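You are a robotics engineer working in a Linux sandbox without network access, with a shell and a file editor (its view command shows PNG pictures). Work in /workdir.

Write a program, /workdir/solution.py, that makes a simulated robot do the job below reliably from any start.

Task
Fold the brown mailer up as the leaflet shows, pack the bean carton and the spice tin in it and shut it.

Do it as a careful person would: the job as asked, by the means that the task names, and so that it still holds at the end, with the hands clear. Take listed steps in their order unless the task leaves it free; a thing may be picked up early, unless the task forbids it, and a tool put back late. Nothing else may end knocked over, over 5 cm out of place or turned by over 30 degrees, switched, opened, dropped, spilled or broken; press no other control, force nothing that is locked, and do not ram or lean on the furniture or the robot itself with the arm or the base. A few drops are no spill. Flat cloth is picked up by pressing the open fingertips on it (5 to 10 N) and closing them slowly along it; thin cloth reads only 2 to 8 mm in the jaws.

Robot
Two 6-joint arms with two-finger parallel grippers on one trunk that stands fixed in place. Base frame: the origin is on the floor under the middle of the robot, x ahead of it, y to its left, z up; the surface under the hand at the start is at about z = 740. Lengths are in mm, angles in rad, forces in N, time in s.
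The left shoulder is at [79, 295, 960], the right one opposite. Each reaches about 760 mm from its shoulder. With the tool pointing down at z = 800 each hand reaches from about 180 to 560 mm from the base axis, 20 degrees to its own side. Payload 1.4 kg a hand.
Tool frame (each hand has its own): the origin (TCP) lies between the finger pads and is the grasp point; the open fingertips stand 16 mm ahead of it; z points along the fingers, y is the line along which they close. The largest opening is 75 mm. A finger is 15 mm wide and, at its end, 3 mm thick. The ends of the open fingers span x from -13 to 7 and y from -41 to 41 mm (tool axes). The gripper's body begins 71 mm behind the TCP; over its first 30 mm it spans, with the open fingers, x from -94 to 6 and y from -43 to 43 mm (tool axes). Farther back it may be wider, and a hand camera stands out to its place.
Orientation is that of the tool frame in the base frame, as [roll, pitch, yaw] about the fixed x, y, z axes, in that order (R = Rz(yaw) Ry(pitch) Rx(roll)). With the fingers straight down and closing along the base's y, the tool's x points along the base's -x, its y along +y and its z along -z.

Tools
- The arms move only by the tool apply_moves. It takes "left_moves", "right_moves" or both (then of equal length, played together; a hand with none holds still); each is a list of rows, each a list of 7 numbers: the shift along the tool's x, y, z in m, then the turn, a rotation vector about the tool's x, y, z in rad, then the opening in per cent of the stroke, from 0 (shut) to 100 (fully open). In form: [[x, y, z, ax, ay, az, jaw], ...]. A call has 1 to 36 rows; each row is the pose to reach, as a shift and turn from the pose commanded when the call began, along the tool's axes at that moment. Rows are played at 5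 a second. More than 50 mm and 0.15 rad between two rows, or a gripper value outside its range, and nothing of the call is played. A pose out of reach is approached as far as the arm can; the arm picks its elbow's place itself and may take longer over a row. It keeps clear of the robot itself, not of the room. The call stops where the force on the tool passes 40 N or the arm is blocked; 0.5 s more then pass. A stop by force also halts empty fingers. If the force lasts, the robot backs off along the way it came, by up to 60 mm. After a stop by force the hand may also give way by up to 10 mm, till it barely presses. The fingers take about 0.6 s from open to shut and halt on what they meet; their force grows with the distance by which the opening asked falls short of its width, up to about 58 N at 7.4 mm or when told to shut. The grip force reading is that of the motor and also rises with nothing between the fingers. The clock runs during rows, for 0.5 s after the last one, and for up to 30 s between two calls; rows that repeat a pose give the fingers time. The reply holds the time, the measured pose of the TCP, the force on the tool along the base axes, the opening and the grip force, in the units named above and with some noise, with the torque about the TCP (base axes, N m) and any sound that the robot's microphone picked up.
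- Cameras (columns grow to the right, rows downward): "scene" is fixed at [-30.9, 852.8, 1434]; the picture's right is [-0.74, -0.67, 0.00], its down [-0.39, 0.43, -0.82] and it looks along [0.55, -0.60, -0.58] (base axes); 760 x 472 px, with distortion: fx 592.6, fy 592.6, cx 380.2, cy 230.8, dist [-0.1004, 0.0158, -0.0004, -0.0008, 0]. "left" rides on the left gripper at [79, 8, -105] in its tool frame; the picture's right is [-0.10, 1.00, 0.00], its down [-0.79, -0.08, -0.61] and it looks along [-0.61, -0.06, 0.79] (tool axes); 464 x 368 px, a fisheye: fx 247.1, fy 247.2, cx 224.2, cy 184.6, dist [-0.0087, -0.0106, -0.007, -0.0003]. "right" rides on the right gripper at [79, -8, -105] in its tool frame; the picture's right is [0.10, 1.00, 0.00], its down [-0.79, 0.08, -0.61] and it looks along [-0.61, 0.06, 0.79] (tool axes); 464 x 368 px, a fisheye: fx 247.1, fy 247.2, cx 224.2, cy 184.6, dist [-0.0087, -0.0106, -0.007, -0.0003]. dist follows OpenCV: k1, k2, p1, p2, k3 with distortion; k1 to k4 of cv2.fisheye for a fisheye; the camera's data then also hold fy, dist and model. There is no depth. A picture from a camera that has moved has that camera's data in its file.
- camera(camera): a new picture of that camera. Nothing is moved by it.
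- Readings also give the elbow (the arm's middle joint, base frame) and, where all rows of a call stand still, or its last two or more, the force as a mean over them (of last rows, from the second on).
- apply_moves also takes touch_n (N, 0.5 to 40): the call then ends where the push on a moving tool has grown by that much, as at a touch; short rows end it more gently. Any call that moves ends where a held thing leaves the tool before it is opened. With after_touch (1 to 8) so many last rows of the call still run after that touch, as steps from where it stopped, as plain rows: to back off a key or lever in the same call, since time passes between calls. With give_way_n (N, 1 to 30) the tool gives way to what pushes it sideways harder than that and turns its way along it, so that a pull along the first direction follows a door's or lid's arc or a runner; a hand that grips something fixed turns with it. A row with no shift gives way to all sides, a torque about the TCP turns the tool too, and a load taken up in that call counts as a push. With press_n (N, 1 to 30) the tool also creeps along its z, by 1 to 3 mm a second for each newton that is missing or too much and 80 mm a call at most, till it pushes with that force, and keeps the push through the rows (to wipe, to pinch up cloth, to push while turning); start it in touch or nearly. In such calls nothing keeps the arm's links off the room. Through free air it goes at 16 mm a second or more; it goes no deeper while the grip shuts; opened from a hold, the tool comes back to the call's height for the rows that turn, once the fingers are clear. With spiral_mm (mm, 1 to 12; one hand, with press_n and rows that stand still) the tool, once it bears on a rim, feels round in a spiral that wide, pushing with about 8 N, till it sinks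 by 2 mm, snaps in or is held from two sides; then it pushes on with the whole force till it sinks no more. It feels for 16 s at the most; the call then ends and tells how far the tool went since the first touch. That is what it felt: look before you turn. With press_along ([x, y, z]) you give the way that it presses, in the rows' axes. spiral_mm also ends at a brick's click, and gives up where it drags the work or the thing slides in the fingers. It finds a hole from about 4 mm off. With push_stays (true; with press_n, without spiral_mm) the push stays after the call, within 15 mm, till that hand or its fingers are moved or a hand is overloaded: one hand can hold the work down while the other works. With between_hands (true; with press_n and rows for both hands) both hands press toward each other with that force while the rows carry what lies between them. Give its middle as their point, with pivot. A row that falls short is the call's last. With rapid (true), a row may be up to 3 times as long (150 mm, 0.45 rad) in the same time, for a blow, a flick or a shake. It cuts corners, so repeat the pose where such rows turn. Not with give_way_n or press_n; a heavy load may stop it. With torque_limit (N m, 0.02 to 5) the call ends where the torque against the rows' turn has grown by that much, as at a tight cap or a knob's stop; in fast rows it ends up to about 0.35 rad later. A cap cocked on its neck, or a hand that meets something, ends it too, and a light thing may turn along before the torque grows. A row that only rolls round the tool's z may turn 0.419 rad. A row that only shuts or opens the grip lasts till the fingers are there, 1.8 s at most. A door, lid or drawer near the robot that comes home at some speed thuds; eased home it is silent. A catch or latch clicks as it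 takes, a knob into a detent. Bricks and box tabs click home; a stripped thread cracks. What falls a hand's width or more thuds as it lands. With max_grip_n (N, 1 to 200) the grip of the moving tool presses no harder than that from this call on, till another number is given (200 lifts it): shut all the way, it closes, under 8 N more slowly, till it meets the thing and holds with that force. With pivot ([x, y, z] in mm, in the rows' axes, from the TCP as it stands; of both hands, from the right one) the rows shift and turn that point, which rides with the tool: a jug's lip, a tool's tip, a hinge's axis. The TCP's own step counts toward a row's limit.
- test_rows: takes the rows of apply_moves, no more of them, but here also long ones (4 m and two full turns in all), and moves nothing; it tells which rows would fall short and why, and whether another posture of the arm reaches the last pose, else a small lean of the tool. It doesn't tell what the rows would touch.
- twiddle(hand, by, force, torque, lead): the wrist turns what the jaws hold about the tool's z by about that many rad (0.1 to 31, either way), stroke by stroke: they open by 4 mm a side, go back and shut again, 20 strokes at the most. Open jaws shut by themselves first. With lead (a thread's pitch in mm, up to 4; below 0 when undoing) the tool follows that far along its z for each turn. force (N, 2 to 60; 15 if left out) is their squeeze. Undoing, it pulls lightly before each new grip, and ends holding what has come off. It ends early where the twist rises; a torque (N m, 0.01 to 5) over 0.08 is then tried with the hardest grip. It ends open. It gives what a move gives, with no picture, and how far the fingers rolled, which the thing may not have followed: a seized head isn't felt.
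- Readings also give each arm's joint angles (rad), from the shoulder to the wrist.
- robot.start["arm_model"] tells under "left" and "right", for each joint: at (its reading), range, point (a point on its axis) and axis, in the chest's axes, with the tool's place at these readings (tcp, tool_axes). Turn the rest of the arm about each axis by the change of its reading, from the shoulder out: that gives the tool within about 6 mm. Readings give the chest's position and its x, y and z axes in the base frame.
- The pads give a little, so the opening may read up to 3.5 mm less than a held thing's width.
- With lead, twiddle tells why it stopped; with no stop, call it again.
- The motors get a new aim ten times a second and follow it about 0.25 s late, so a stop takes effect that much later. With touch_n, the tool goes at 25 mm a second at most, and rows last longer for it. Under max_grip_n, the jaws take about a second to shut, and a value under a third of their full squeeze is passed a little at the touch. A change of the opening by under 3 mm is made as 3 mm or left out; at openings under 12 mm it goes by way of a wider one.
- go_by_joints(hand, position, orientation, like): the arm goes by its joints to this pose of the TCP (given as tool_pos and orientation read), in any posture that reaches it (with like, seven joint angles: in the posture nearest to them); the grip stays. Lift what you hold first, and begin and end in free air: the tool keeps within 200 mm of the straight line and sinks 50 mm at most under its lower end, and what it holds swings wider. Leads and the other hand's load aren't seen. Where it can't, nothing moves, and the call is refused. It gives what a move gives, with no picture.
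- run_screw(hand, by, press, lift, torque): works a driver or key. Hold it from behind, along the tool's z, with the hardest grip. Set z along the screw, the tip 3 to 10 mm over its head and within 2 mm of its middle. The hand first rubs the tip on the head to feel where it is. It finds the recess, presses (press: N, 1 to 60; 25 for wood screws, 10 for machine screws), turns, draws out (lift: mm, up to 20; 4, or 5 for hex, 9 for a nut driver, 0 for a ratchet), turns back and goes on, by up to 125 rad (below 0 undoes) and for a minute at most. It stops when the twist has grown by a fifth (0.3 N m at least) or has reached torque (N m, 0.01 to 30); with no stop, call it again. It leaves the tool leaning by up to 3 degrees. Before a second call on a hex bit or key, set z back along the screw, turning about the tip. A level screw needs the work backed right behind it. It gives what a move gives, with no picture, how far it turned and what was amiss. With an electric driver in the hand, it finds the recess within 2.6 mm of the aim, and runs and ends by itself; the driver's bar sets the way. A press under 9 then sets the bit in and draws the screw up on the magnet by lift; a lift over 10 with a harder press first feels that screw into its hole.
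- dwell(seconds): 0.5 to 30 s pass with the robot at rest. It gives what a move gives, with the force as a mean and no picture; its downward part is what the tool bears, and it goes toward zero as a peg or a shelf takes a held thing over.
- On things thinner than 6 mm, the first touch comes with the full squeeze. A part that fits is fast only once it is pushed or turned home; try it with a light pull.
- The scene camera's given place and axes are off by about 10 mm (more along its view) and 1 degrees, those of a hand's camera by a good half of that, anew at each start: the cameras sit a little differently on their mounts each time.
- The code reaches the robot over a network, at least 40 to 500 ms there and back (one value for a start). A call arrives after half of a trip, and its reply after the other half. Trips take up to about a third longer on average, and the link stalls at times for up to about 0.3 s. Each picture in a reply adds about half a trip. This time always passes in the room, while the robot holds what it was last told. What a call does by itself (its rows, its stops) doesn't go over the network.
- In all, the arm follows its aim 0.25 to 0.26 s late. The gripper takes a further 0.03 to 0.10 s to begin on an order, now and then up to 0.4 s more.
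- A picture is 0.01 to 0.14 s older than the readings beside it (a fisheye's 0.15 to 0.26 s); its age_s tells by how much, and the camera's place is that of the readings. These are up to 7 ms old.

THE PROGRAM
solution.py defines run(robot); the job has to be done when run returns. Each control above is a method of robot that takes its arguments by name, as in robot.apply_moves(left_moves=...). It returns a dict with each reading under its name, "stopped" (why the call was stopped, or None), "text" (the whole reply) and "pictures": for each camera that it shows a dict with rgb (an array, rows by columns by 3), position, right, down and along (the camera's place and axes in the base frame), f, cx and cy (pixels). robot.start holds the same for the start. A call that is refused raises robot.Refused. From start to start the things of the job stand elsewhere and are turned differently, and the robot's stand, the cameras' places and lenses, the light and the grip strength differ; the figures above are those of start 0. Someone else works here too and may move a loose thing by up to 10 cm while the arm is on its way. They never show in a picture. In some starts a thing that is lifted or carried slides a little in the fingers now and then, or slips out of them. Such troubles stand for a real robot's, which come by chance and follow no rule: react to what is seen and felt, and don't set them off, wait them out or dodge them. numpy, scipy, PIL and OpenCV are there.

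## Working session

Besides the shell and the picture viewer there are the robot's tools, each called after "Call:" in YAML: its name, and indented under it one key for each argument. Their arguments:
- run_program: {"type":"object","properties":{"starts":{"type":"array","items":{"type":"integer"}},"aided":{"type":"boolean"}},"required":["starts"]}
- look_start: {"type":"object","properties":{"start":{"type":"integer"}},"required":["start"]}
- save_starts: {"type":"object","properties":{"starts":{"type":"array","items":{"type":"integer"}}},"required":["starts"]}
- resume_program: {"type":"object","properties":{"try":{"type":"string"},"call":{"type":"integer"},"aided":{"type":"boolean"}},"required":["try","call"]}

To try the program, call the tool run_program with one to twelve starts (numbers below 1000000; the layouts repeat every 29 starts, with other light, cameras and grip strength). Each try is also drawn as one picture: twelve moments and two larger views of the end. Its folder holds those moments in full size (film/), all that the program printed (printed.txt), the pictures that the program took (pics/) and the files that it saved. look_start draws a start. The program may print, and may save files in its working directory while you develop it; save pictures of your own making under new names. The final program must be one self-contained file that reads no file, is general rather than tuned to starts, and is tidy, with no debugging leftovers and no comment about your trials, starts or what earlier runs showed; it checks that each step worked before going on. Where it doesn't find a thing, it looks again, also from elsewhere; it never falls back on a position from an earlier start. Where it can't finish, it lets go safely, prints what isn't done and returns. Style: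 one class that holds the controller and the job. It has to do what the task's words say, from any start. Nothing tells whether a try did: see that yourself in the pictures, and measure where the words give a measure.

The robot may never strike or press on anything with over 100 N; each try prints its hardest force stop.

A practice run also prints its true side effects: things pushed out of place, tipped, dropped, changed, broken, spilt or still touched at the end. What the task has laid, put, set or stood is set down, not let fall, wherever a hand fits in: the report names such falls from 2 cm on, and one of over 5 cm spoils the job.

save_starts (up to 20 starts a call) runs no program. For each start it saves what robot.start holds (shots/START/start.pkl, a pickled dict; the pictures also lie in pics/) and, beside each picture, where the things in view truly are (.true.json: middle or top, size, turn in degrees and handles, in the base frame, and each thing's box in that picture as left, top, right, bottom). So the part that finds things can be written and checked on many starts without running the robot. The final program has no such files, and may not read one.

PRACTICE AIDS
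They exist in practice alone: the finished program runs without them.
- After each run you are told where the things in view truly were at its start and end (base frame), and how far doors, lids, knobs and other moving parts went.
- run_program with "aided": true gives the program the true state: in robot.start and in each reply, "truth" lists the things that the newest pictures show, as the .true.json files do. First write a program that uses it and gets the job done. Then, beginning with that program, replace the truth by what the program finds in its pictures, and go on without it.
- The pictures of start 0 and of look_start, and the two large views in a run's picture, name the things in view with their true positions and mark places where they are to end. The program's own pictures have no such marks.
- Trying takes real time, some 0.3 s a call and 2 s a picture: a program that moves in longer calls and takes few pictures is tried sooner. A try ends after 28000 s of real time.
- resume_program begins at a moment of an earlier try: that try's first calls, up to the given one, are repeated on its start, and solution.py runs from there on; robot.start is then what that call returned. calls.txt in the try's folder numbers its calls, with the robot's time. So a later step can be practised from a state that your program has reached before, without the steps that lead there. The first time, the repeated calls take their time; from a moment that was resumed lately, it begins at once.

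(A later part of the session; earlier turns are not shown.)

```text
Not done: lay the blank out, lift the lid, start the long walls, raise the back wall, raise the front wall, turn the mailer, fold the right ears in, fold the left ears in, lift the left wall, roll the left wall in, lift the right wall, roll the right wall in, set the box straight, pack the spice tin, pack the bean carton, stand the lid up, fold the flaps of the lid, shut the lid.

start 159: the program ran to its end; ended at 1778 s after 959 calls; force stops 0; side effects: none; picture: runs/158_start159/film.png
truly, at the start (base frame, mm): brown mailer middle [397.0, 64.0, 741.0], turned -98.0 degrees; bean carton middle [527.0, 349.0, 751.0], turned 158.0 degrees; brown mailer inside top [401.0, 63.0, 743.0], turned -98.0 degrees; spice tin middle [325.0, -392.0, 749.0], turned -168.0 degrees; brown mailer right front ear middle [285.0, -49.0, 741.0], turned to -0.0 degrees (shut 90.0, open 0.0); brown mailer front wall middle [303.0, 78.0, 741.0], turned to 0.0 degrees (shut 90.0, open 0.0); brown mailer left front ear middle [322.0, 204.0, 741.0], turned to -0.0 degrees (shut 90.0, open 0.0); brown mailer right outer wall middle [377.0, -72.0, 741.0], turned to 0.0 degrees (shut 90.0, open 0.0); brown mailer right wall top middle [371.0, -109.0, 741.0], turned to 0.0 degrees (shut 90.0, open 0.0); brown mailer right inner wall middle [366.0, -146.0, 741.0], turned to 0.0 degrees (shut 90.0, open 0.0); brown mailer left outer wall middle [417.0, 200.0, 741.0], turned to 0.0 degrees (shut 90.0, open 0.0); brown mailer left wall top middle [422.0, 237.0, 741.0], turned to 0.0 degrees (shut 90.0, open 0.0); brown mailer left inner wall middle [428.0, 273.0, 741.0], turned to 0.0 degrees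 (shut 90.0, open 0.0); brown mailer right back ear middle [471.0, -76.0, 741.0], turned to 0.0 degrees (shut 90.0, open 0.0); brown mailer back wall middle [491.0, 50.0, 741.0], turned to -0.0 degrees (shut 90.0, open 0.0); brown mailer left back ear middle [509.0, 176.0, 741.0], turned to 0.0 degrees (shut 90.0, open 0.0)
truly, at the end (base frame, mm): brown mailer right wall top middle [439.0, -108.0, 810.0], turned to 90.0 degrees (shut 90.0, open 0.0); brown mailer left wall top middle [417.0, 91.0, 810.0], turned to 87.0 degrees (shut 90.0, open 0.0); brown mailer right outer wall middle [439.0, -111.0, 776.0], turned to 89.6 degrees (shut 90.0, open 0.0); brown mailer left outer wall middle [417.0, 95.0, 776.0], turned to 89.6 degrees (shut 90.0, open 0.0); brown mailer right inner wall middle [439.0, -104.0, 776.0], turned to 89.4 degrees (shut 90.0, open 0.0); brown mailer left inner wall middle [417.0, 88.0, 776.0], turned to 92.4 degrees (shut 90.0, open 0.0); brown mailer left lid wing middle [419.0, 84.0, 782.0], turned to 89.2 degrees (shut 90.0, open 0.0); brown mailer front wall middle [366.0, -15.0, 775.0], turned to 89.2 degrees (shut 90.0, open 0.0); brown mailer tuck flap middle [369.0, -15.0, 774.0], turned to 88.5 degrees (shut 90.0, open 0.0); brown mailer lid middle [428.0, -8.0, 807.0], turned to 91.1 degrees (shut 90.0, open 0.0)
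truly, parts that move: brown mailer right front ear turns from 90 (shut) to 0 (open) degrees: -0 at the start, -59.1 to 145.7 on the way, 89.5 at the end; brown mailer front wall turns from 90 (shut) to 0 (open) degrees: 0 at the start, 0 to 155.5 on the way, 89.2 at the end; brown mailer left front ear turns from 90 (shut) to 0 (open) degrees: -0 at the start, -59.1 to 148.8 on the way, 89.5 at the end; brown mailer right outer wall turns from 90 (shut) to 0 (open) degrees: 0 at the start, 0 to 90.4 on the way, 89.6 at the end; brown mailer right wall top turns from 90 (shut) to 0 (open) degrees: 0 at the start, 0 to 99.8 on the way, 90 at the end; brown mailer right inner wall turns from 90 (shut) to 0 (open) degrees: 0 at the start, -1.5 to 99.1 on the way, 89.4 at the end; brown mailer left outer wall turns from 90 (shut) to 0 (open) degrees: 0 at the start, 0 to 90.5 on the way, 89.6 at the end; brown mailer left wall top turns from 90 (shut) to 0 (open) degrees: 0 at the start, -0.2 to 90.3 on the way, 87 at the end

start 160: the program ran to its end; ended at 1855 s after 963 calls; force stops 0; side effects: none; picture: runs/158_start160/film.png
truly, at the start (base frame, mm): brown mailer middle [433.0, -171.0, 741.0], turned -79.0 degrees; bean carton middle [387.0, 136.0, 751.0], turned 78.0 degrees; brown mailer inside top [437.0, -170.0, 743.0], turned -79.0 degrees; spice tin middle [257.0, -449.0, 749.0], turned 115.0 degrees; brown mailer left front ear middle [317.0, -64.0, 741.0], turned to -0.0 degrees (shut 90.0, open 0.0); brown mailer right front ear middle [365.0, -314.0, 741.0], turned to -0.0 degrees (shut 90.0, open 0.0); brown mailer front wall middle [340.0, -189.0, 741.0], turned to 0.0 degrees (shut 90.0, open 0.0); brown mailer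 left wall top middle [400.0, 1.0, 741.0], turned to 0.0 degrees (shut 90.0, open 0.0); brown mailer left inner wall middle [393.0, 37.0, 741.0], turned to 0.0 degrees (shut 90.0, open 0.0); brown mailer left outer wall middle [407.0, -36.0, 741.0], turned to 0.0 degrees (shut 90.0, open 0.0); brown mailer right outer wall middle [460.0, -306.0, 741.0], turned to 0.0 degrees (shut 90.0, open 0.0); brown mailer right wall top middle [467.0, -343.0, 741.0], turned to 0.0 degrees (shut 90.0, open 0.0); brown mailer right inner wall middle [474.0, -379.0, 741.0], turned to 0.0 degrees (shut 90.0, open 0.0); brown mailer left back ear middle [502.0, -28.0, 741.0], turned to 0.0 degrees (shut 90.0, open 0.0); brown mailer right back ear middle [550.0, -278.0, 741.0], turned to 0.0 degrees (shut 90.0, open 0.0); brown mailer back wall middle [527.0, -153.0, 741.0], turned to -0.0 degrees (shut 90.0, open 0.0)
truly, at the end (base frame, mm): brown mailer right wall top middle [438.0, -105.0, 810.0], turned to 89.9 degrees (shut 90.0, open 0.0); brown mailer left wall top middle [426.0, 95.0, 810.0], turned to 88.2 degrees (shut 90.0, open 0.0); brown mailer right outer wall middle [438.0, -109.0, 776.0], turned to 89.6 degrees (shut 90.0, open 0.0); brown mailer right lid wing middle [438.0, -97.0, 782.0], turned to 89.1 degrees (shut 90.0, open 0.0); brown mailer right inner wall middle [438.0, -101.0, 776.0], turned to 89.5 degrees (shut 90.0, open 0.0); brown mailer left outer wall middle [426.0, 98.0, 776.0], turned to 89.6 degrees (shut 90.0, open 0.0); brown mailer left inner wall middle [426.0, 91.0, 776.0], turned to 91.2 degrees (shut 90.0, open 0.0); brown mailer left lid wing middle [427.0, 87.0, 782.0], turned to 89.1 degrees (shut 90.0, open 0.0); brown mailer front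 wall middle [370.0, -9.0, 775.0], turned to 89.2 degrees (shut 90.0, open 0.0); brown mailer lid middle [432.0, -5.0, 807.0], turned to 91.1 degrees (shut 90.0, open 0.0)
truly, parts that move: brown mailer left front ear turns from 90 (shut) to 0 (open) degrees: -0 at the start, -63.1 to 149.1 on the way, 89.5 at the end; brown mailer right front ear turns from 90 (shut) to 0 (open) degrees: -0 at the start, -63.1 to 153.3 on the way, 89.5 at the end; brown mailer front wall turns from 90 (shut) to 0 (open) degrees: 0 at the start, 0 to 156.7 on the way, 89.2 at the end; brown mailer left wall top turns from 90 (shut) to 0 (open) degrees: 0 at the start, 0 to 91.5 on the way, 88.2 at the end; brown mailer left inner wall turns from 90 (shut) to 0 (open) degrees: 0 at the start, 0 to 110.2 on the way, 91.2 at the end; brown mailer left outer wall turns from 90 (shut) to 0 (open) degrees: 0 at the start, 0 to 90.5 on the way, 89.6 at the end; brown mailer right outer wall turns from 90 (shut) to 0 (open) degrees: 0 at the start, 0 to 90.4 on the way, 89.6 at the end; brown mailer right wall top turns from 90 (shut) to 0 (open) degrees: 0 at the start, 0 to 99.8 on the way, 89.9 at the end

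start 161: the program ran to its end; ended at 1561 s after 877 calls; force stops 0; side effects: none; picture: runs/158_start161/film.png
truly, at the start (base frame, mm): brown mailer middle [414.0, 1.0, 741.0], turned 154.0 degrees; bean carton middle [580.0, 313.0, 751.0], turned -134.0 degrees; brown mailer inside top [413.0, -3.0, 743.0], turned 154.0 degrees; spice tin middle [401.0, -489.0, 749.0], turned 80.0 degrees; brown mailer tuck flap middle [290.0, -250.0, 741.0], turned to -0.0 degrees (shut 90.0, open 0.0); brown mailer left lid wing middle [435.0, -222.0, 741.0], turned to 0.0 degrees (shut 90.0, open 0.0); brown mailer right front ear middle [342.0, 142.0, 741.0], turned to -0.0 degrees (shut 90.0, open 0.0); brown mailer lid middle [330.0, -169.0, 741.0], turned to -0.0 degrees (shut 90.0, open 0.0); brown mailer right inner wall middle [225.0, 95.0, 741.0], turned to -0.0 degrees (shut 90.0, open 0.0)
truly, at the end (base frame, mm): brown mailer right wall top middle [443.0, -107.0, 810.0], turned to 90.3 degrees (shut 90.0, open 0.0); brown mailer left wall top middle [428.0, 93.0, 810.0], turned to 89.1 degrees (shut 90.0, open 0.0); brown mailer right outer wall middle [443.0, -110.0, 776.0], turned to 89.6 degrees (shut 90.0, open 0.0); brown mailer left outer wall middle [427.0, 96.0, 776.0], turned to 89.6 degrees (shut 90.0, open 0.0); brown mailer right lid wing middle [443.0, -99.0, 782.0], turned to 89.1 degrees (shut 90.0, open 0.0); brown mailer right inner wall middle [442.0, -103.0, 776.0], turned to 89.1 degrees (shut 90.0, open 0.0); brown mailer left inner wall middle [428.0, 89.0, 776.0], turned to 90.3 degrees (shut 90.0, open 0.0); brown mailer left lid wing middle [429.0, 85.0, 782.0], turned to 89.1 degrees (shut 90.0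, open 0.0); brown mailer front wall middle [373.0, -12.0, 775.0], turned to 89.2 degrees (shut 90.0, open 0.0); brown mailer lid middle [435.0, -7.0, 807.0], turned to 91.1 degrees (shut 90.0, open 0.0)
truly, parts that move: brown mailer tuck flap turns from 90 (shut) to 0 (open) degrees: -0 at the start, -1.4 to 124.4 on the way, 88.5 at the end; brown mailer left lid wing turns from 90 (shut) to 0 (open) degrees: 0 at the start, 0 to 172 on the way, 89.1 at the end; brown mailer right front ear turns from 90 (shut) to 0 (open) degrees: -0 at the start, -64.2 to 152.6 on the way, 89.5 at the end; brown mailer lid turns from 90 (shut) to 0 (open) degrees: -0 at the start, -32.3 to 91.1 on the way, 91.1 at the end; brown mailer right inner wall turns from 90 (shut) to 0 (open) degrees: -0 at the start, -1.1 to 99.8 on the way, 89.1 at the end; brown mailer right lid wing turns from 90 (shut) to 0 (open) degrees: 0 at the start, 0 to 166 on the way, 89.1 at the end; brown mailer back wall turns from 90 (shut) to 0 (open) degrees: -0 at the start, -0 to 149.1 on the way, 91.1 at the end; brown mailer left back ear turns from 90 (shut) to 0 (open) degrees: 0 at the start, -28.7 to 159.9 on the way, 89.6 at the end

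start 162: the program ran to its end; ended at 1672 s after 925 calls; force stops 0; side effects: none; picture: runs/158_start162/film.png
truly, at the start (base frame, mm): brown mailer middle [471.0, -203.0, 741.0], turned -112.0 degrees; bean carton middle [567.0, 212.0, 751.0], turned -148.0 degrees; brown mailer inside top [475.0, -204.0, 743.0], turned -112.0 degrees; spice tin middle [514.0, -451.0, 749.0], turned 66.0 degrees; brown mailer right inner wall middle [392.0, -399.0, 741.0], turned to 0.0 degrees (shut 90.0, open 0.0); brown mailer right wall top middle [406.0, -365.0, 741.0], turned to 0.0 degrees (shut 90.0, open 0.0); brown mailer right front ear middle [336.0, -285.0, 741.0], turned to -0.0 degrees (shut 90.0, open 0.0); brown mailer right outer wall middle [420.0, -330.0, 741.0], turned to 0.0 degrees (shut 90.0, open 0.0); brown mailer right back ear middle [511.0, -356.0, 741.0], turned to 0.0 degrees (shut 90.0, open 0.0); brown mailer front wall middle [383.0, -167.0, 741.0], turned to 0.0 degrees (shut 90.0, open 0.0)
truly, at the end (base frame, mm): brown mailer left wall top middle [428.0, 101.0, 810.0], turned to 88.0 degrees (shut 90.0, open 0.0); brown mailer right wall top middle [444.0, -99.0, 810.0], turned to 88.9 degrees (shut 90.0, open 0.0); brown mailer left outer wall middle [428.0, 104.0, 776.0], turned to 89.6 degrees (shut 90.0, open 0.0); brown mailer left inner wall middle [428.0, 97.0, 776.0], turned to 91.4 degrees (shut 90.0, open 0.0); brown mailer left lid wing middle [429.0, 93.0, 782.0], turned to 89.1 degrees (shut 90.0, open 0.0); brown mailer right outer wall middle [445.0, -102.0, 776.0], turned to 89.6 degrees (shut 90.0, open 0.0); brown mailer right lid wing middle [444.0, -91.0, 782.0], turned to 89.1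 degrees (shut 90.0, open 0.0); brown mailer right inner wall middle [444.0, -95.0, 776.0], turned to 90.5 degrees (shut 90.0, open 0.0); brown mailer front wall middle [374.0, -4.0, 775.0], turned to 89.2 degrees (shut 90.0, open 0.0); brown mailer lid middle [436.0, 1.0, 807.0], turned to 91.1 degrees (shut 90.0, open 0.0)
truly, parts that move: brown mailer right inner wall turns from 90 (shut) to 0 (open) degrees: 0 at the start, -0.9 to 110 on the way, 90.5 at the end; brown mailer right wall top turns from 90 (shut) to 0 (open) degrees: 0 at the start, 0 to 98.5 on the way, 88.9 at the end; brown mailer right front ear turns from 90 (shut) to 0 (open) degrees: -0 at the start, -59 to 150.1 on the way, 89.5 at the end; brown mailer right outer wall turns from 90 (shut) to 0 (open) degrees: 0 at the start, -0.1 to 90.4 on the way, 89.6 at the end; brown mailer right back ear turns from 90 (shut) to 0 (open) degrees: 0 at the start, -18.1 to 164.2 on the way, 89.6 at the end; brown mailer front wall turns from 90 (shut) to 0 (open) degrees: 0 at the start, 0 to 155.6 on the way, 89.2 at the end; brown mailer back wall turns from 90 (shut) to 0 (open) degrees: -0 at the start, -0 to 144.8 on the way, 91.1 at the end; brown mailer right lid wing turns from 90 (shut) to 0 (open) degrees: 0 at the start, 0 to 161.6 on the way, 89.1 at the end

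start 163: the program ran to its end; ended at 1695 s after 1012 calls; force stops 0; side effects: none; picture: runs/158_start163/film.png
truly, at the start (base frame, mm): brown mailer middle [374.0, 34.0, 741.0], turned -62.0 degrees; bean carton middle [528.0, 326.0, 751.0], turned 5.0 degrees; brown mailer inside top [378.0, 36.0, 743.0], turned -62.0 degrees; spice tin middle [381.0, -238.0, 749.0], turned 91.0 degrees; brown mailer left inner wall middle [275.0, 221.0, 741.0], turned to 0.0 degrees (shut 90.0, open 0.0); brown mailer right front ear middle [351.0, -122.0, 741.0], turned to -0.0 degrees (shut 90.0, open 0.0); brown mailer left wall top middle [292.0, 189.0, 741.0], turned to 0.0 degrees (shut 90.0, open 0.0); brown mailer left lid wing middle [487.0, 227.0, 741.0], turned to 0.0 degrees (shut 90.0, open 0.0); brown mailer left back ear middle [398.0, 191.0, 741.0], turned to 0.0 degrees (shut 90.0, open 0.0); brown mailer right inner wall middle [474.0, -152.0, 741.0], turned to 0.0 degrees (shut 90.0, open 0.0); brown mailer left outer wall middle [310.0, 156.0, 741.0], turned to 0.0 degrees (shut 90.0, open 0.0); brown mailer right wall top middle [457.0, -120.0, 741.0], turned to 0.0 degrees (shut 90.0, open 0.0)
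truly, at the end (base frame, mm): brown mailer left wall top middle [428.0, 93.0, 810.0], turned to 87.9 degrees (shut 90.0, open 0.0); brown mailer right wall top middle [448.0, -106.0, 809.0], turned to 90.5 degrees (shut 90.0, open 0.0); brown mailer left outer wall middle [428.0, 96.0, 776.0], turned to 89.6 degrees (shut 90.0, open 0.0); brown mailer right outer wall middle [448.0, -110.0, 776.0], turned to 89.6 degrees (shut 90.0, open 0.0); brown mailer left inner wall middle [429.0, 89.0, 776.0], turned to 91.4 degrees (shut 90.0, open 0.0); brown mailer left lid wing middle [430.0, 85.0, 782.0], turned to 89.1 degrees (shut 90.0, open 0.0); brown mailer right lid wing middle [448.0, -99.0, 782.0], turned to 89.1 degrees (shut 90.0, open 0.0); brown mailer right inner wall middle [447.0, -103.0, 776.0], turned to 88.9 degrees (shut 90.0, open 0.0); brown mailer front wall middle [376.0, -13.0, 775.0], turned to 89.2 degrees (shut 90.0, open 0.0); brown mailer lid middle [438.0, -7.0, 807.0], turned to 91.1 degrees (shut 90.0, open 0.0); leaflet middle [747.0, 383.0, 873.0], turned -76.0 degrees
truly, parts that move: brown mailer left inner wall turns from 90 (shut) to 0 (open) degrees: 0 at the start, -0.9 to 120.6 on the way, 91.4 at the end; brown mailer right front ear turns from 90 (shut) to 0 (open) degrees: -0 at the start, -57.1 to 148.4 on the way, 89.5 at the end; brown mailer left wall top turns from 90 (shut) to 0 (open) degrees: 0 at the start, 0 to 89.5 on the way, 87.9 at the end; brown mailer left lid wing turns from 90 (shut) to 0 (open) degrees: 0 at the start, 0 to 172 on the way, 89.1 at the end; brown mailer left back ear turns from 90 (shut) to 0 (open) degrees: 0 at the start, -24.7 to 166.2 on the way, 89.6 at the end; brown mailer right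 inner wall turns from 90 (shut) to 0 (open) degrees: 0 at the start, -1.5 to 107.8 on the way, 88.9 at the end; brown mailer left outer wall turns from 90 (shut) to 0 (open) degrees: 0 at the start, 0 to 91 on the way, 89.6 at the end; brown mailer right wall top turns from 90 (shut) to 0 (open) degrees: 0 at the start, 0 to 99.8 on the way, 90.5 at the end

start 164: the program ran to its end; ended at 1930 s after 985 calls; force stops 0; side effects: none; picture: runs/158_start164/film.png
truly, at the start (base frame, mm): brown mailer middle [393.0, -105.0, 741.0], turned -118.0 degrees; bean carton middle [343.0, 267.0, 751.0], turned 53.0 degrees; brown mailer inside top [397.0, -106.0, 743.0], turned -118.0 degrees; spice tin middle [424.0, -406.0, 749.0], turned 105.0 degrees; brown mailer left front ear middle [368.0, 52.0, 741.0], turned to -0.0 degrees (shut 90.0, open 0.0); brown mailer left outer wall middle [456.0, 17.0, 741.0], turned to 0.0 degrees (shut 90.0, open 0.0); brown mailer left wall top middle [474.0, 50.0, 741.0], turned to 0.0 degrees (shut 90.0, open 0.0); brown mailer front wall middle [308.0, -61.0, 741.0], turned to 0.0 degrees (shut 90.0, open 0.0); brown mailer left inner wall middle [491.0, 83.0, 741.0], turned to 0.0 degrees (shut 90.0, open 0.0); brown mailer right wall top middle [312.0, -260.0, 741.0], turned to 0.0 degrees (shut 90.0, open 0.0); brown mailer right inner wall middle [295.0, -292.0, 741.0], turned to 0.0 degrees (shut 90.0, open 0.0); brown mailer right outer wall middle [329.0, -227.0, 741.0], turned to 0.0 degrees (shut 90.0, open 0.0); brown mailer right front ear middle [251.0, -174.0, 741.0], turned to -0.0 degrees (shut 90.0, open 0.0); brown mailer right back ear middle [418.0, -261.0, 741.0], turned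 to 0.0 degrees (shut 90.0, open 0.0); brown mailer left back ear middle [535.0, -35.0, 741.0], turned to 0.0 degrees (shut 90.0, open 0.0); brown mailer back wall middle [478.0, -149.0, 741.0], turned to -0.0 degrees (shut 90.0, open 0.0)
truly, at the end (base frame, mm): brown mailer left wall top middle [421.0, 97.0, 810.0], turned to 87.4 degrees (shut 90.0, open 0.0); brown mailer right wall top middle [437.0, -103.0, 810.0], turned to 89.9 degrees (shut 90.0, open 0.0); brown mailer left outer wall middle [421.0, 100.0, 776.0], turned to 89.6 degrees (shut 90.0, open 0.0); brown mailer right outer wall middle [437.0, -107.0, 776.0], turned to 89.6 degrees (shut 90.0, open 0.0); brown mailer left inner wall middle [422.0, 93.0, 776.0], turned to 92.0 degrees (shut 90.0, open 0.0); brown mailer left lid wing middle [423.0, 89.0, 782.0], turned to 89.2 degrees (shut 90.0, open 0.0); brown mailer right lid wing middle [437.0, -95.0, 782.0], turned to 89.1 degrees (shut 90.0, open 0.0); brown mailer right inner wall middle [437.0, -99.0, 776.0], turned to 89.5 degrees (shut 90.0, open 0.0); brown mailer front wall middle [367.0, -8.0, 775.0], turned to 89.2 degrees (shut 90.0, open 0.0); brown mailer lid middle [429.0, -3.0, 807.0], turned to 91.1 degrees (shut 90.0, open 0.0); leaflet middle [708.0, 287.0, 873.0], turned -86.0 degrees
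truly, parts that move: brown mailer left front ear turns from 90 (shut) to 0 (open) degrees: -0 at the start, -54.8 to 144.3 on the way, 89.5 at the end; brown mailer left outer wall turns from 90 (shut) to 0 (open) degrees: 0 at the start, 0 to 90.5 on the way, 89.6 at the end; brown mailer left wall top turns from 90 (shut) to 0 (open) degrees: 0 at the start, 0 to 89.2 on the way, 87.4 at the end; brown mailer front wall turns from 90 (shut) to 0 (open) degrees: 0 at the start, 0 to 154.4 on the way, 89.2 at the end; brown mailer left inner wall turns from 90 (shut) to 0 (open) degrees: 0 at the start, -1 to 116.8 on the way, 92 at the end; brown mailer right wall top turns from 90 (shut) to 0 (open) degrees: 0 at the start, -0.2 to 98.4 on the way, 89.9 at the end; brown mailer right inner wall turns from 90 (shut) to 0 (open) degrees: 0 at the start, 0 to 108.2 on the way, 89.5 at the end; brown mailer right outer wall turns from 90 (shut) to 0 (open) degrees: 0 at the start, 0 to 90.4 on the way, 89.6 at the end

start 165: the program ran to its end; ended at 1594 s after 937 calls; force stops 0; side effects: none; picture: runs/158_start165/film.png
truly, at the start (base frame, mm): brown mailer middle [465.0, -16.0, 741.0], turned -25.0 degrees; bean carton middle [475.0, 370.0, 751.0], turned -39.0 degrees; brown mailer inside top [467.0, -13.0, 743.0], turned -25.0 degrees; spice tin middle [486.0, -364.0, 749.0], turned -173.0 degrees; brown mailer left back ear middle [391.0, 124.0, 741.0], turned to 0.0 degrees (shut 90.0, open 0.0); brown mailer left front ear middle [310.0, -46.0, 741.0], turned to -0.0 degrees (shut 90.0, open 0.0); brown mailer left lid wing middle [441.0, 206.0, 741.0], turned to 0.0 degrees (shut 90.0, open 0.0); brown mailer left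 wall top middle [308.0, 59.0, 741.0], turned to -0.0 degrees (shut 90.0, open 0.0); brown mailer front wall middle [424.0, -102.0, 741.0], turned to 0.0 degrees (shut 90.0, open 0.0); brown mailer left inner wall middle [274.0, 75.0, 741.0], turned to -0.0 degrees (shut 90.0, open 0.0); brown mailer left outer wall middle [341.0, 43.0, 741.0], turned to -0.0 degrees (shut 90.0, open 0.0); brown mailer back wall middle [507.0, 70.0, 741.0], turned to -0.0 degrees (shut 90.0, open 0.0); brown mailer lid middle [547.0, 155.0, 741.0], turned to -0.0 degrees (shut 90.0, open 0.0); brown mailer tuck flap middle [586.0, 236.0, 741.0], turned to -0.0 degrees (shut 90.0, open 0.0); brown mailer right front ear middle [540.0, -156.0, 741.0], turned to -0.0 degrees (shut 90.0, open 0.0); brown mailer right outer wall middle [590.0, -75.0, 741.0], turned to 0.0 degrees (shut 90.0, open 0.0)
truly, at the end (base frame, mm): brown mailer right wall top middle [435.0, -107.0, 810.0], turned to 88.4 degrees (shut 90.0, open 0.0); brown mailer left wall top middle [419.0, 93.0, 810.0], turned to 88.6 degrees (shut 90.0, open 0.0); brown mailer right outer wall middle [435.0, -110.0, 776.0], turned to 89.6 degrees (shut 90.0, open 0.0); brown mailer left outer wall middle [418.0, 96.0, 776.0], turned to 89.6 degrees (shut 90.0, open 0.0); brown mailer right lid wing middle [435.0, -99.0, 782.0], turned to 89.1 degrees (shut 90.0, open 0.0); brown mailer right inner wall middle [435.0, -103.0, 776.0], turned to 91.0 degrees (shut 90.0, open 0.0); brown mailer left inner wall middle [419.0, 89.0, 776.0], turned to 90.8 degrees (shut 90.0, open 0.0); brown mailer left lid wing middle [420.0, 85.0, 782.0], turned to 89.1 degrees (shut 90.0, open 0.0); brown mailer front wall middle [365.0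, -12.0, 775.0], turned to 89.2 degrees (shut 90.0, open 0.0); brown mailer lid middle [427.0, -7.0, 807.0], turned to 91.1 degrees (shut 90.0, open 0.0)
truly, parts that move: brown mailer left back ear turns from 90 (shut) to 0 (open) degrees: 0 at the start, -26.4 to 164.3 on the way, 89.6 at the end; brown mailer left front ear turns from 90 (shut) to 0 (open) degrees: -0 at the start, -64.7 to 152.4 on the way, 89.5 at the end; brown mailer left lid wing turns from 90 (shut) to 0 (open) degrees: 0 at the start, 0 to 172 on the way, 89.1 at the end; brown mailer left wall top turns from 90 (shut) to 0 (open) degrees: -0 at the start, -0 to 90.9 on the way, 88.6 at the end; brown mailer front wall turns from 90 (shut) to 0 (open) degrees: 0 at the start, 0 to 157.3 on the way, 89.2 at the end; brown mailer left inner wall turns from 90 (shut) to 0 (open) degrees: -0 at the start, -1.1 to 110.7 on the way, 90.8 at the end; brown mailer left outer wall turns from 90 (shut) to 0 (open) degrees: -0 at the start, -0 to 90.5 on the way, 89.6 at the end; brown mailer back wall turns from 90 (shut) to 0 (open) degrees: -0 at the start, -0 to 148.1 on the way, 91.1 at the end

start 166: the program ran to its end; ended at 1751 s after 956 calls; force stops 0; side effects: none; picture: runs/158_start166/film.png
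truly, at the start (base frame, mm): brown mailer middle [308.0, -117.0, 741.0], turned -77.0 degrees; bean carton middle [401.0, 372.0, 751.0], turned 126.0 degrees; brown mailer inside top [312.0, -116.0, 743.0], turned -77.0 degrees; spice tin middle [344.0, -510.0, 749.0], turned 125.0 degrees; brown mailer right outer wall middle [339.0, -251.0, 741.0], turned to 0.0 degrees (shut 90.0, open 0.0); brown mailer right wall top middle [347.0, -288.0, 741.0], turned to 0.0 degrees (shut 90.0, open 0.0); brown mailer right front ear middle [245.0, -263.0, 741.0], turned to -0.0 degrees (shut 90.0, open 0.0); brown mailer right inner wall middle [356.0, -323.0, 741.0], turned to 0.0 degrees (shut 90.0, open 0.0); brown mailer right back ear middle [429.0, -220.0, 741.0], turned to 0.0 degrees (shut 90.0, open 0.0); brown mailer front wall middle [215.0, -138.0, 741.0], turned to 0.0 degrees (shut 90.0, open 0.0); brown mailer back wall middle [402.0, -96.0, 741.0], turned to -0.0 degrees (shut 90.0, open 0.0); brown mailer right lid wing middle [520.0, -189.0, 741.0], turned to 0.0 degrees (shut 90.0, open 0.0); brown mailer lid middle [493.0, -75.0, 741.0], turned to -0.0 degrees (shut 90.0, open 0.0); brown mailer left outer wall middle [278.0, 17.0, 741.0], turned to 0.0 degrees (shut 90.0, open 0.0); brown mailer left front ear middle [188.0, -14.0, 741.0], turned to -0.0 degrees (shut 90.0, open 0.0); brown mailer left back ear middle [372.0, 28.0, 741.0], turned to 0.0 degrees (shut 90.0, open 0.0)
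truly, at the end (base frame, mm): brown mailer left wall top middle [436.0, 96.0, 810.0], turned to 87.4 degrees (shut 90.0, open 0.0); brown mailer right wall top middle [453.0, -103.0, 809.0], turned to 90.7 degrees (shut 90.0, open 0.0); brown mailer left outer wall middle [436.0, 100.0, 776.0], turned to 89.6 degrees (shut 90.0, open 0.0); brown mailer right outer wall middle [453.0, -107.0, 776.0], turned to 89.6 degrees (shut 90.0, open 0.0); brown mailer left inner wall middle [437.0, 92.0, 776.0], turned to 92.0 degrees (shut 90.0, open 0.0); brown mailer left lid wing middle [438.0, 89.0, 782.0], turned to 89.2 degrees (shut 90.0, open 0.0); brown mailer right lid wing middle [453.0, -96.0, 782.0], turned to 89.1 degrees (shut 90.0, open 0.0); brown mailer right inner wall middle [452.0, -100.0, 776.0], turned to 88.7 degrees (shut 90.0, open 0.0); leaflet middle [660.0, 287.0, 873.0], turned -72.0 degrees; brown mailer front wall middle [383.0, -9.0, 775.0], turned to 89.2 degrees (shut 90.0, open 0.0); brown mailer lid middle [445.0, -4.0, 807.0], turned to 91.1 degrees (shut 90.0, open 0.0)
truly, parts that move: brown mailer right outer wall turns from 90 (shut) to 0 (open) degrees: 0 at the start, 0 to 90.4 on the way, 89.6 at the end; brown mailer right wall top turns from 90 (shut) to 0 (open) degrees: 0 at the start, -0.2 to 99.2 on the way, 90.7 at the end; brown mailer right front ear turns from 90 (shut) to 0 (open) degrees: -0 at the start, -58.2 to 147.6 on the way, 89.5 at the end; brown mailer right inner wall turns from 90 (shut) to 0 (open) degrees: 0 at the start, -1.4 to 99.8 on the way, 88.7 at the end; brown mailer right back ear turns from 90 (shut) to 0 (open) degrees: 0 at the start, -30.3 to 172 on the way, 89.6 at the end; brown mailer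 front wall turns from 90 (shut) to 0 (open) degrees: 0 at the start, 0 to 155.4 on the way, 89.2 at the end; brown mailer back wall turns from 90 (shut) to 0 (open) degrees: -0 at the start, -0 to 149.5 on the way, 91.1 at the end; brown mailer right lid wing turns from 90 (shut) to 0 (open) degrees: 0 at the start, 0 to 161.7 on the way, 89.1 at the end

start 167: the program ran to its end; ended at 1844 s after 925 calls; force stops 0; side effects: none; picture: runs/158_start167/film.png
truly, at the start (base frame, mm): brown mailer middle [417.0, -1.0, 741.0], turned -166.0 degrees; bean carton middle [450.0, 395.0, 751.0], turned -178.0 degrees; brown mailer inside top [418.0, -5.0, 743.0], turned -166.0 degrees; spice tin middle [286.0, -352.0, 749.0], turned 18.0 degrees; brown mailer right back ear middle [316.0, -123.0, 741.0], turned to 0.0 degrees (shut 90.0, open 0.0); brown mailer front wall middle [395.0, 92.0, 741.0], turned to 0.0 degrees (shut 90.0, open 0.0); brown mailer right outer wall middle [284.0, -34.0, 741.0], turned to 0.0 degrees (shut 90.0, open 0.0); brown mailer right lid wing middle [348.0, -213.0, 741.0], turned to 0.0 degrees (shut 90.0, open 0.0); brown mailer right wall top middle [247.0, -43.0, 741.0], turned to 0.0 degrees (shut 90.0, open 0.0); brown mailer right front ear middle [271.0, 60.0, 741.0], turned to -0.0 degrees (shut 90.0, open 0.0); brown mailer right inner wall middle [212.0, -51.0, 741.0], turned to 0.0 degrees (shut 90.0, open 0.0); brown mailer back wall middle [440.0, -94.0, 741.0], turned to -0.0 degrees (shut 90.0, open 0.0); brown mailer left front ear middle [519.0, 121.0, 741.0], turned to -0.0 degrees (shut 90.0, open 0.0); brown mailer lid middle [462.0, -185.0, 741.0], turned to -0.0 degrees (shut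 90.0, open 0.0); brown mailer tuck flap middle [484.0, -273.0, 741.0], turned to -0.0 degrees (shut 90.0, open 0.0); brown mailer left outer wall middle [551.0, 32.0, 741.0], turned to 0.0 degrees (shut 90.0, open 0.0)
truly, at the end (base frame, mm): brown mailer left wall top middle [419.0, 96.0, 810.0], turned to 88.7 degrees (shut 90.0, open 0.0); brown mailer right wall top middle [439.0, -103.0, 810.0], turned to 89.2 degrees (shut 90.0, open 0.0); brown mailer left outer wall middle [419.0, 100.0, 776.0], turned to 89.6 degrees (shut 90.0, open 0.0); brown mailer right outer wall middle [439.0, -106.0, 776.0], turned to 89.6 degrees (shut 90.0, open 0.0); brown mailer left inner wall middle [419.0, 93.0, 776.0], turned to 90.7 degrees (shut 90.0, open 0.0); brown mailer left lid wing middle [421.0, 88.0, 782.0], turned to 90.5 degrees (shut 90.0, open 0.0); brown mailer right lid wing middle [439.0, -95.0, 782.0], turned to 89.1 degrees (shut 90.0, open 0.0); brown mailer right inner wall middle [438.0, -99.0, 776.0], turned to 90.2 degrees (shut 90.0, open 0.0); brown mailer front wall middle [367.0, -10.0, 775.0], turned to 89.2 degrees (shut 90.0, open 0.0); brown mailer lid middle [429.0, -3.0, 807.0], turned to 91.1 degrees (shut 90.0, open 0.0); leaflet middle [686.0, 334.0, 873.0], turned -89.0 degrees; brown mailer back wall middle [489.0, 3.0, 776.0], turned to 91.1 degrees (shut 90.0, open 0.0)
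truly, parts that move: brown mailer right back ear turns from 90 (shut) to 0 (open) degrees: 0 at the start, -27.6 to 162.7 on the way, 89.6 at the end; brown mailer front wall turns from 90 (shut) to 0 (open) degrees: 0 at the start, 0 to 156.6 on the way, 89.2 at the end; brown mailer right outer wall turns from 90 (shut) to 0 (open) degrees: 0 at the start, 0 to 90.4 on the way, 89.6 at the end; brown mailer right lid wing turns from 90 (shut) to 0 (open) degrees: 0 at the start, 0 to 161.8 on the way, 89.1 at the end; brown mailer right wall top turns from 90 (shut) to 0 (open) degrees: 0 at the start, -0.2 to 99.8 on the way, 89.2 at the end; brown mailer right front ear turns from 90 (shut) to 0 (open) degrees: -0 at the start, -62.8 to 150.2 on the way, 89.5 at the end; brown mailer right inner wall turns from 90 (shut) to 0 (open) degrees: 0 at the start, -1.1 to 109.6 on the way, 90.2 at the end; brown mailer back wall turns from 90 (shut) to 0 (open) degrees: -0 at the start, -0 to 148.6 on the way, 91.1 at the end
```

```bash
cd /workdir; ls runs/158_start158; sed -n 100,125p runs/158_start158/calls.txt | cut -c1-200; sed -n 1,40p src/50_job.py
```

```text
calls.txt
film
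film.png
pics
printed.txt
solution.py
100 185.0 s dwell
101 185.3 s camera
102 188.2 s apply_moves
103 189.4 s apply_moves
104 191.0 s apply_moves
105 192.0 s apply_moves
106 193.4 s apply_moves
107 194.6 s apply_moves
108 195.8 s apply_moves
109 197.1 s apply_moves
110 198.3 s apply_moves
111 199.5 s apply_moves
112 200.7 s apply_moves
113 201.9 s apply_moves
114 203.1 s apply_moves
115 204.3 s apply_moves
116 205.8 s apply_moves
117 207.5 s apply_moves
118 208.9 s apply_moves
119 210.6 s apply_moves
120 211.8 s apply_moves
121 213.0 s apply_moves
122 217.3 s apply_moves
123 221.3 s apply_moves
124 222.6 s apply_moves
125 223.9 s dwell

    # ---- Moving the blank

    def slide(self, goal, push=13):
        """Drag the blank toward the goal under two fingertips, which go farther as they slip on it."""
        beyond = nudged(goal, *.17 * (goal - self.box)[:2, 3], .17 * wrap(yaw_of(goal) - yaw_of(self.box)))
        end, ways = self.plan_slide(self.route(self.box, beyond, MAILER.points))
        for hand in HANDS:
            first = ways[hand][0]
            self.jump(hand, shifted(first, 50 * UP))
            self.land(hand, first)
            self.play({hand: [first._replace(force=-push * UP)]})
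            ways[hand] = [b._replace(force=push * (.45 * (b.tip - a.tip) / max(norm(b.tip - a.tip), 2) - UP))
                          for a, b in zip(ways[hand], ways[hand][1:])]
        for first in range(0, len(ways['left']), 4):
            self.play({hand: ways[hand][first:first + 4] for hand in HANDS}, step=8, hold=1)
            for hand in HANDS:
                height = apply(self.tool_pose(hand), TIP)[2] - TABLE - 3 + .07 * push
                self.arms[hand].shift = self.arms[hand].shift - np.clip(height, -1.5, 1.5) * UP
        self.box = nudged(end, *.2 * (self.box - end)[:2, 3], .2 * wrap(yaw_of(self.box) - yaw_of(end)))
        for hand in HANDS:
            self.let_up(hand, 60)

    # ---- Folding

    def pry(self, axes, edge, inward, hinge, push, lift, upto, follow=0):
        """Raise a panel that lies flat by the friction of a fingertip pushed against its edge."""
        edge, inward, hinge = vec(*edge, 0), vec(*inward, 0), vec(*hinge, 0)
        before = edge - 10 * inward
        self.jump(self.worker, self.way(axes, before + 25 * UP, gap=0))
        self.land(self.worker, self.way(axes, before))
        height = 2
        for inset in (-10, -4, 3, 5):
            self.work(self.way(axes, edge + inset * inward + height * UP), step=5, hold=1)
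            height += .7 * (1.3 - self.tip(self.worker)[2])
        self.work(*[self.way(axes, edge + 3 * inward - UP, share * push * inward - 3 * UP)
                    for share in (0, 0, .33, .67, 1)], hold=1)
        ways = []
        for angle in range(0, upto + 1, 2):
            swing = hinged(hinge, np.cross(UP, inward), angle)
```

View /workdir/runs/158_start158/film.png

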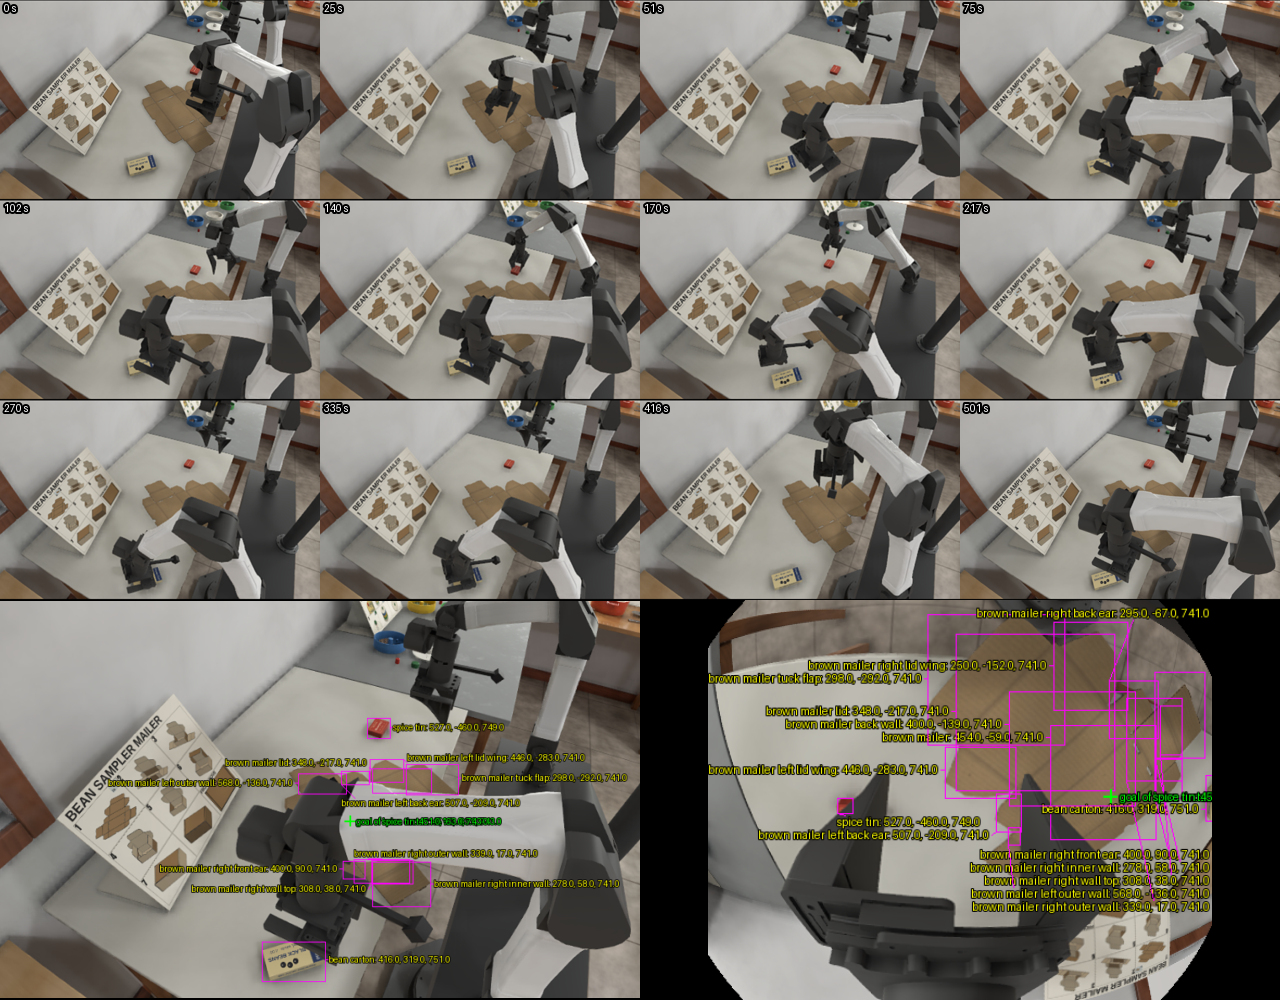

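```bash
cd /workdir && ls && cat tmp/fresh.py && cat build.sh && wc -l src/* && cat runs/158_start158/printed.txt | head -50
```

```text
build.sh
dev
mk.sh
pics
runs
shots
sol.py
solution.py
src
start0
tl.sh
tmp
tr.sh
import sys; sys.path.insert(0,'/workdir/dev')
from harness import *
def job(s):
    s.survey(); s.do()
def run(robot): guard(Dev(robot), job)
#!/bin/bash
cd /workdir/tmp && python3 -c "
import sys; sys.path.insert(0,'/workdir/dev'); import harness" && cp sol.py /workdir/solution.py && python3 /workdir/dev/lint.py /workdir/solution.py
   185 src/00_head.py
   118 src/10_model.py
   363 src/20_sight.py
   110 src/25_track.py
   301 src/30_motion.py
   144 src/40_look.py
    91 src/45_plan.py
   224 src/50_job.py
   289 src/60_close.py
   242 src/70_steps.py
  2067 total
Trouble: the fingers have met no surface
Trouble: the fingers have met no surface
Trouble: the fingers have met no surface
Trouble: the fingers have met no surface
Trouble: the fingers have met no surface
Not done: lay the blank out, lift the lid, start the long walls, raise the back wall, raise the front wall, turn the mailer, fold the right ears in, fold the left ears in, lift the left wall, roll the left wall in, lift the right wall, roll the right wall in, set the box straight, pack the spice tin, pack the bean carton, stand the lid up, fold the flaps of the lid, shut the lid.
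```

```bash
cd /workdir && cat src/45_plan.py
```

```text
    # ---- Making room

    def crowding(self, frames, points, margin=20):
        """How much the points come too near to the furniture as they ride through the frames."""
        return np.mean([max(0, margin - least(self.room, apply(frame, points))) for frame in frames])

    def route(self, start, goal, points):
        """Poses from the start to the goal, bowed aside as far as the furniture asks."""
        frames = between(start, goal)
        shares = np.sin(np.linspace(0, np.pi, len(frames)))
        routes = [[nudged(frame, *bow * share, 0) for frame, share in zip(frames, shares)] for bow in BOWS]
        costs = [self.crowding(route, points) + norm(bow) / 50 for route, bow in zip(routes, BOWS)]
        return routes[np.argmin(costs)]

    def choose_places(self):
        """Choose the station for the long walls, with the lid to one side, and the bench for the rest."""
        def station(side, shift):
            return flat_pose(STATION, shift - 40 * side, -90 - 90 * side)

        def cost(choice):
            side, shift = choice
            goal = station(*choice)
            return (self.crowding([goal], MAILER.points) + abs(shift) / 7
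                    + abs(wrap(yaw_of(goal) - yaw_of(self.box))) / 3 - 8 * side)

        choice = min(product((1, -1), range(-90, 91, 15)), key=cost)
        self.side, self.station = choice[0], station(*choice)
        reach = sampled(SIDE_ROOM + mirrored(SIDE_ROOM))
        self.bench = nudged(BENCH, *min(
            product((0, -5), range(-90, 91, 30), (-3, 0, 3)), key=lambda change:
            self.crowding([nudged(BENCH, *change)], reach, 10) + norm(change * vec(.3, .1, .5))))

    def clear_way(self):
        """Move the items to where neither the mailer nor the hands will sweep."""
        walls = placed(MAILER, list(panel_frames({**self.folds, 'front': 80, 'back': 80}).values()))
        swept = (covered(self.route(self.box, self.station, MAILER.points), [hull(MAILER.points)])
                 | covered(self.route(self.station, self.bench, walls), [hull(walls)])
                 | covered([self.station], [WALL_ROOM * vec(self.side, 1)])
                 | covered([self.bench], [SIDE_ROOM + mirrored(SIDE_ROOM)]))
        free = np.minimum(depth_in(swept == 0) - depth_in(swept), self.table + 10)
        for item in ITEMS:
            self.find(item)
            if least(free, apply(self.places[item], sampled(footprint(item)))) < 22:
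                self.park(item, free)

    def park(self, item, free):
        """Move the item to a near spot that lies deep in the free field and suits the hand."""
        grip = self.pick(item, (12, 22, 0, 35, -12, -24))
        place, rim = self.places[item], sampled(footprint(item), 15)
        changes = np.array(list(product(*[range(-300, 301, 20)] * 2, range(-90, 91, 30))))
        costs = [norm(change * vec(.06, .06, .03)) - min(40, least(free, apply(nudged(place, *change), rim)))
                 for change in changes]
        spots = (nudged(place, *changes[index]) for index in np.argsort(costs))
        spot = next((spot for spot in spots if self.handles(item, spot, grip)
                     and self.handles(item, spot, aim(0, item.tilt), aim(180, item.tilt))), place)
        self.set_down(item, spot, grip)

    def plan_slide(self, frames):
        """Both hands' ways from two spots on the blank, through as many of the frames as can be."""
        def strain(tracks):
            reaches = [norm((track - self.arms[hand].points[0])[:, :2], axis=1)
                       for hand, track in zip(HANDS, tracks)]
            return np.abs(np.array(reaches) - 380).max() - norm(tracks[0][0] - tracks[1][0]) / 3

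        for count in sorted({max(2, round(share * len(frames))) for share in (1, .7, .5, .3)})[::-1]:
            tracks = [np.array([apply(frame, spot) for frame in frames[:count]]) for spot in SPOTS]
            tracks = [track for track in tracks
                      if track[:, 0].min() > self.edge + 15 and least(self.room, track) > 60]
            for pair in sorted(permutations(tracks, 2), key=strain):
                if norm(pair[0][0] - pair[1][0]) > 170 and (pair[0] - pair[1])[:, 1].min() > 70:
                    ways = {hand: self.leaning(hand, track) for hand, track in zip(HANDS, pair)}
                    if all(ways.values()) and min(map(self.apart, *ways.values())) > 20:
                        return frames[count - 1], ways
        raise Snag('the fingers find no hold on the blank')

    def leaning(self, hand, track):
        """Ways along the track, with the fingers as steep as the reach allows, or None."""
        reach = norm((track - self.arms[hand].points[0])[:, :2], axis=1)
        for azimuth in (35, 15, 55, 75):
            ways = [Way(aim(azimuth if hand == 'right' else -azimuth, tilt), tip, np.zeros(3), 0)
                    for tip, tilt in zip(track, np.interp(reach, [440, 570], [9, 30]))]
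            if all(self.reaches(hand, way) for way in
                   (shifted(ways[0], 60 * UP), shifted(ways[-1], 60 * UP), ways[-1], *ways[::3])):
                return ways

    def apart(self, *ways):
        """How near the arms come to each other with the hands at these ways."""
        (left, sizes), (right, radii) = (balls(self.arms[hand], inverse(self.arms[hand], way), 0)
                                         for hand, way in zip(HANDS, ways))
        return (cdist(left, right) - sizes[:, None] - radii).min()
```

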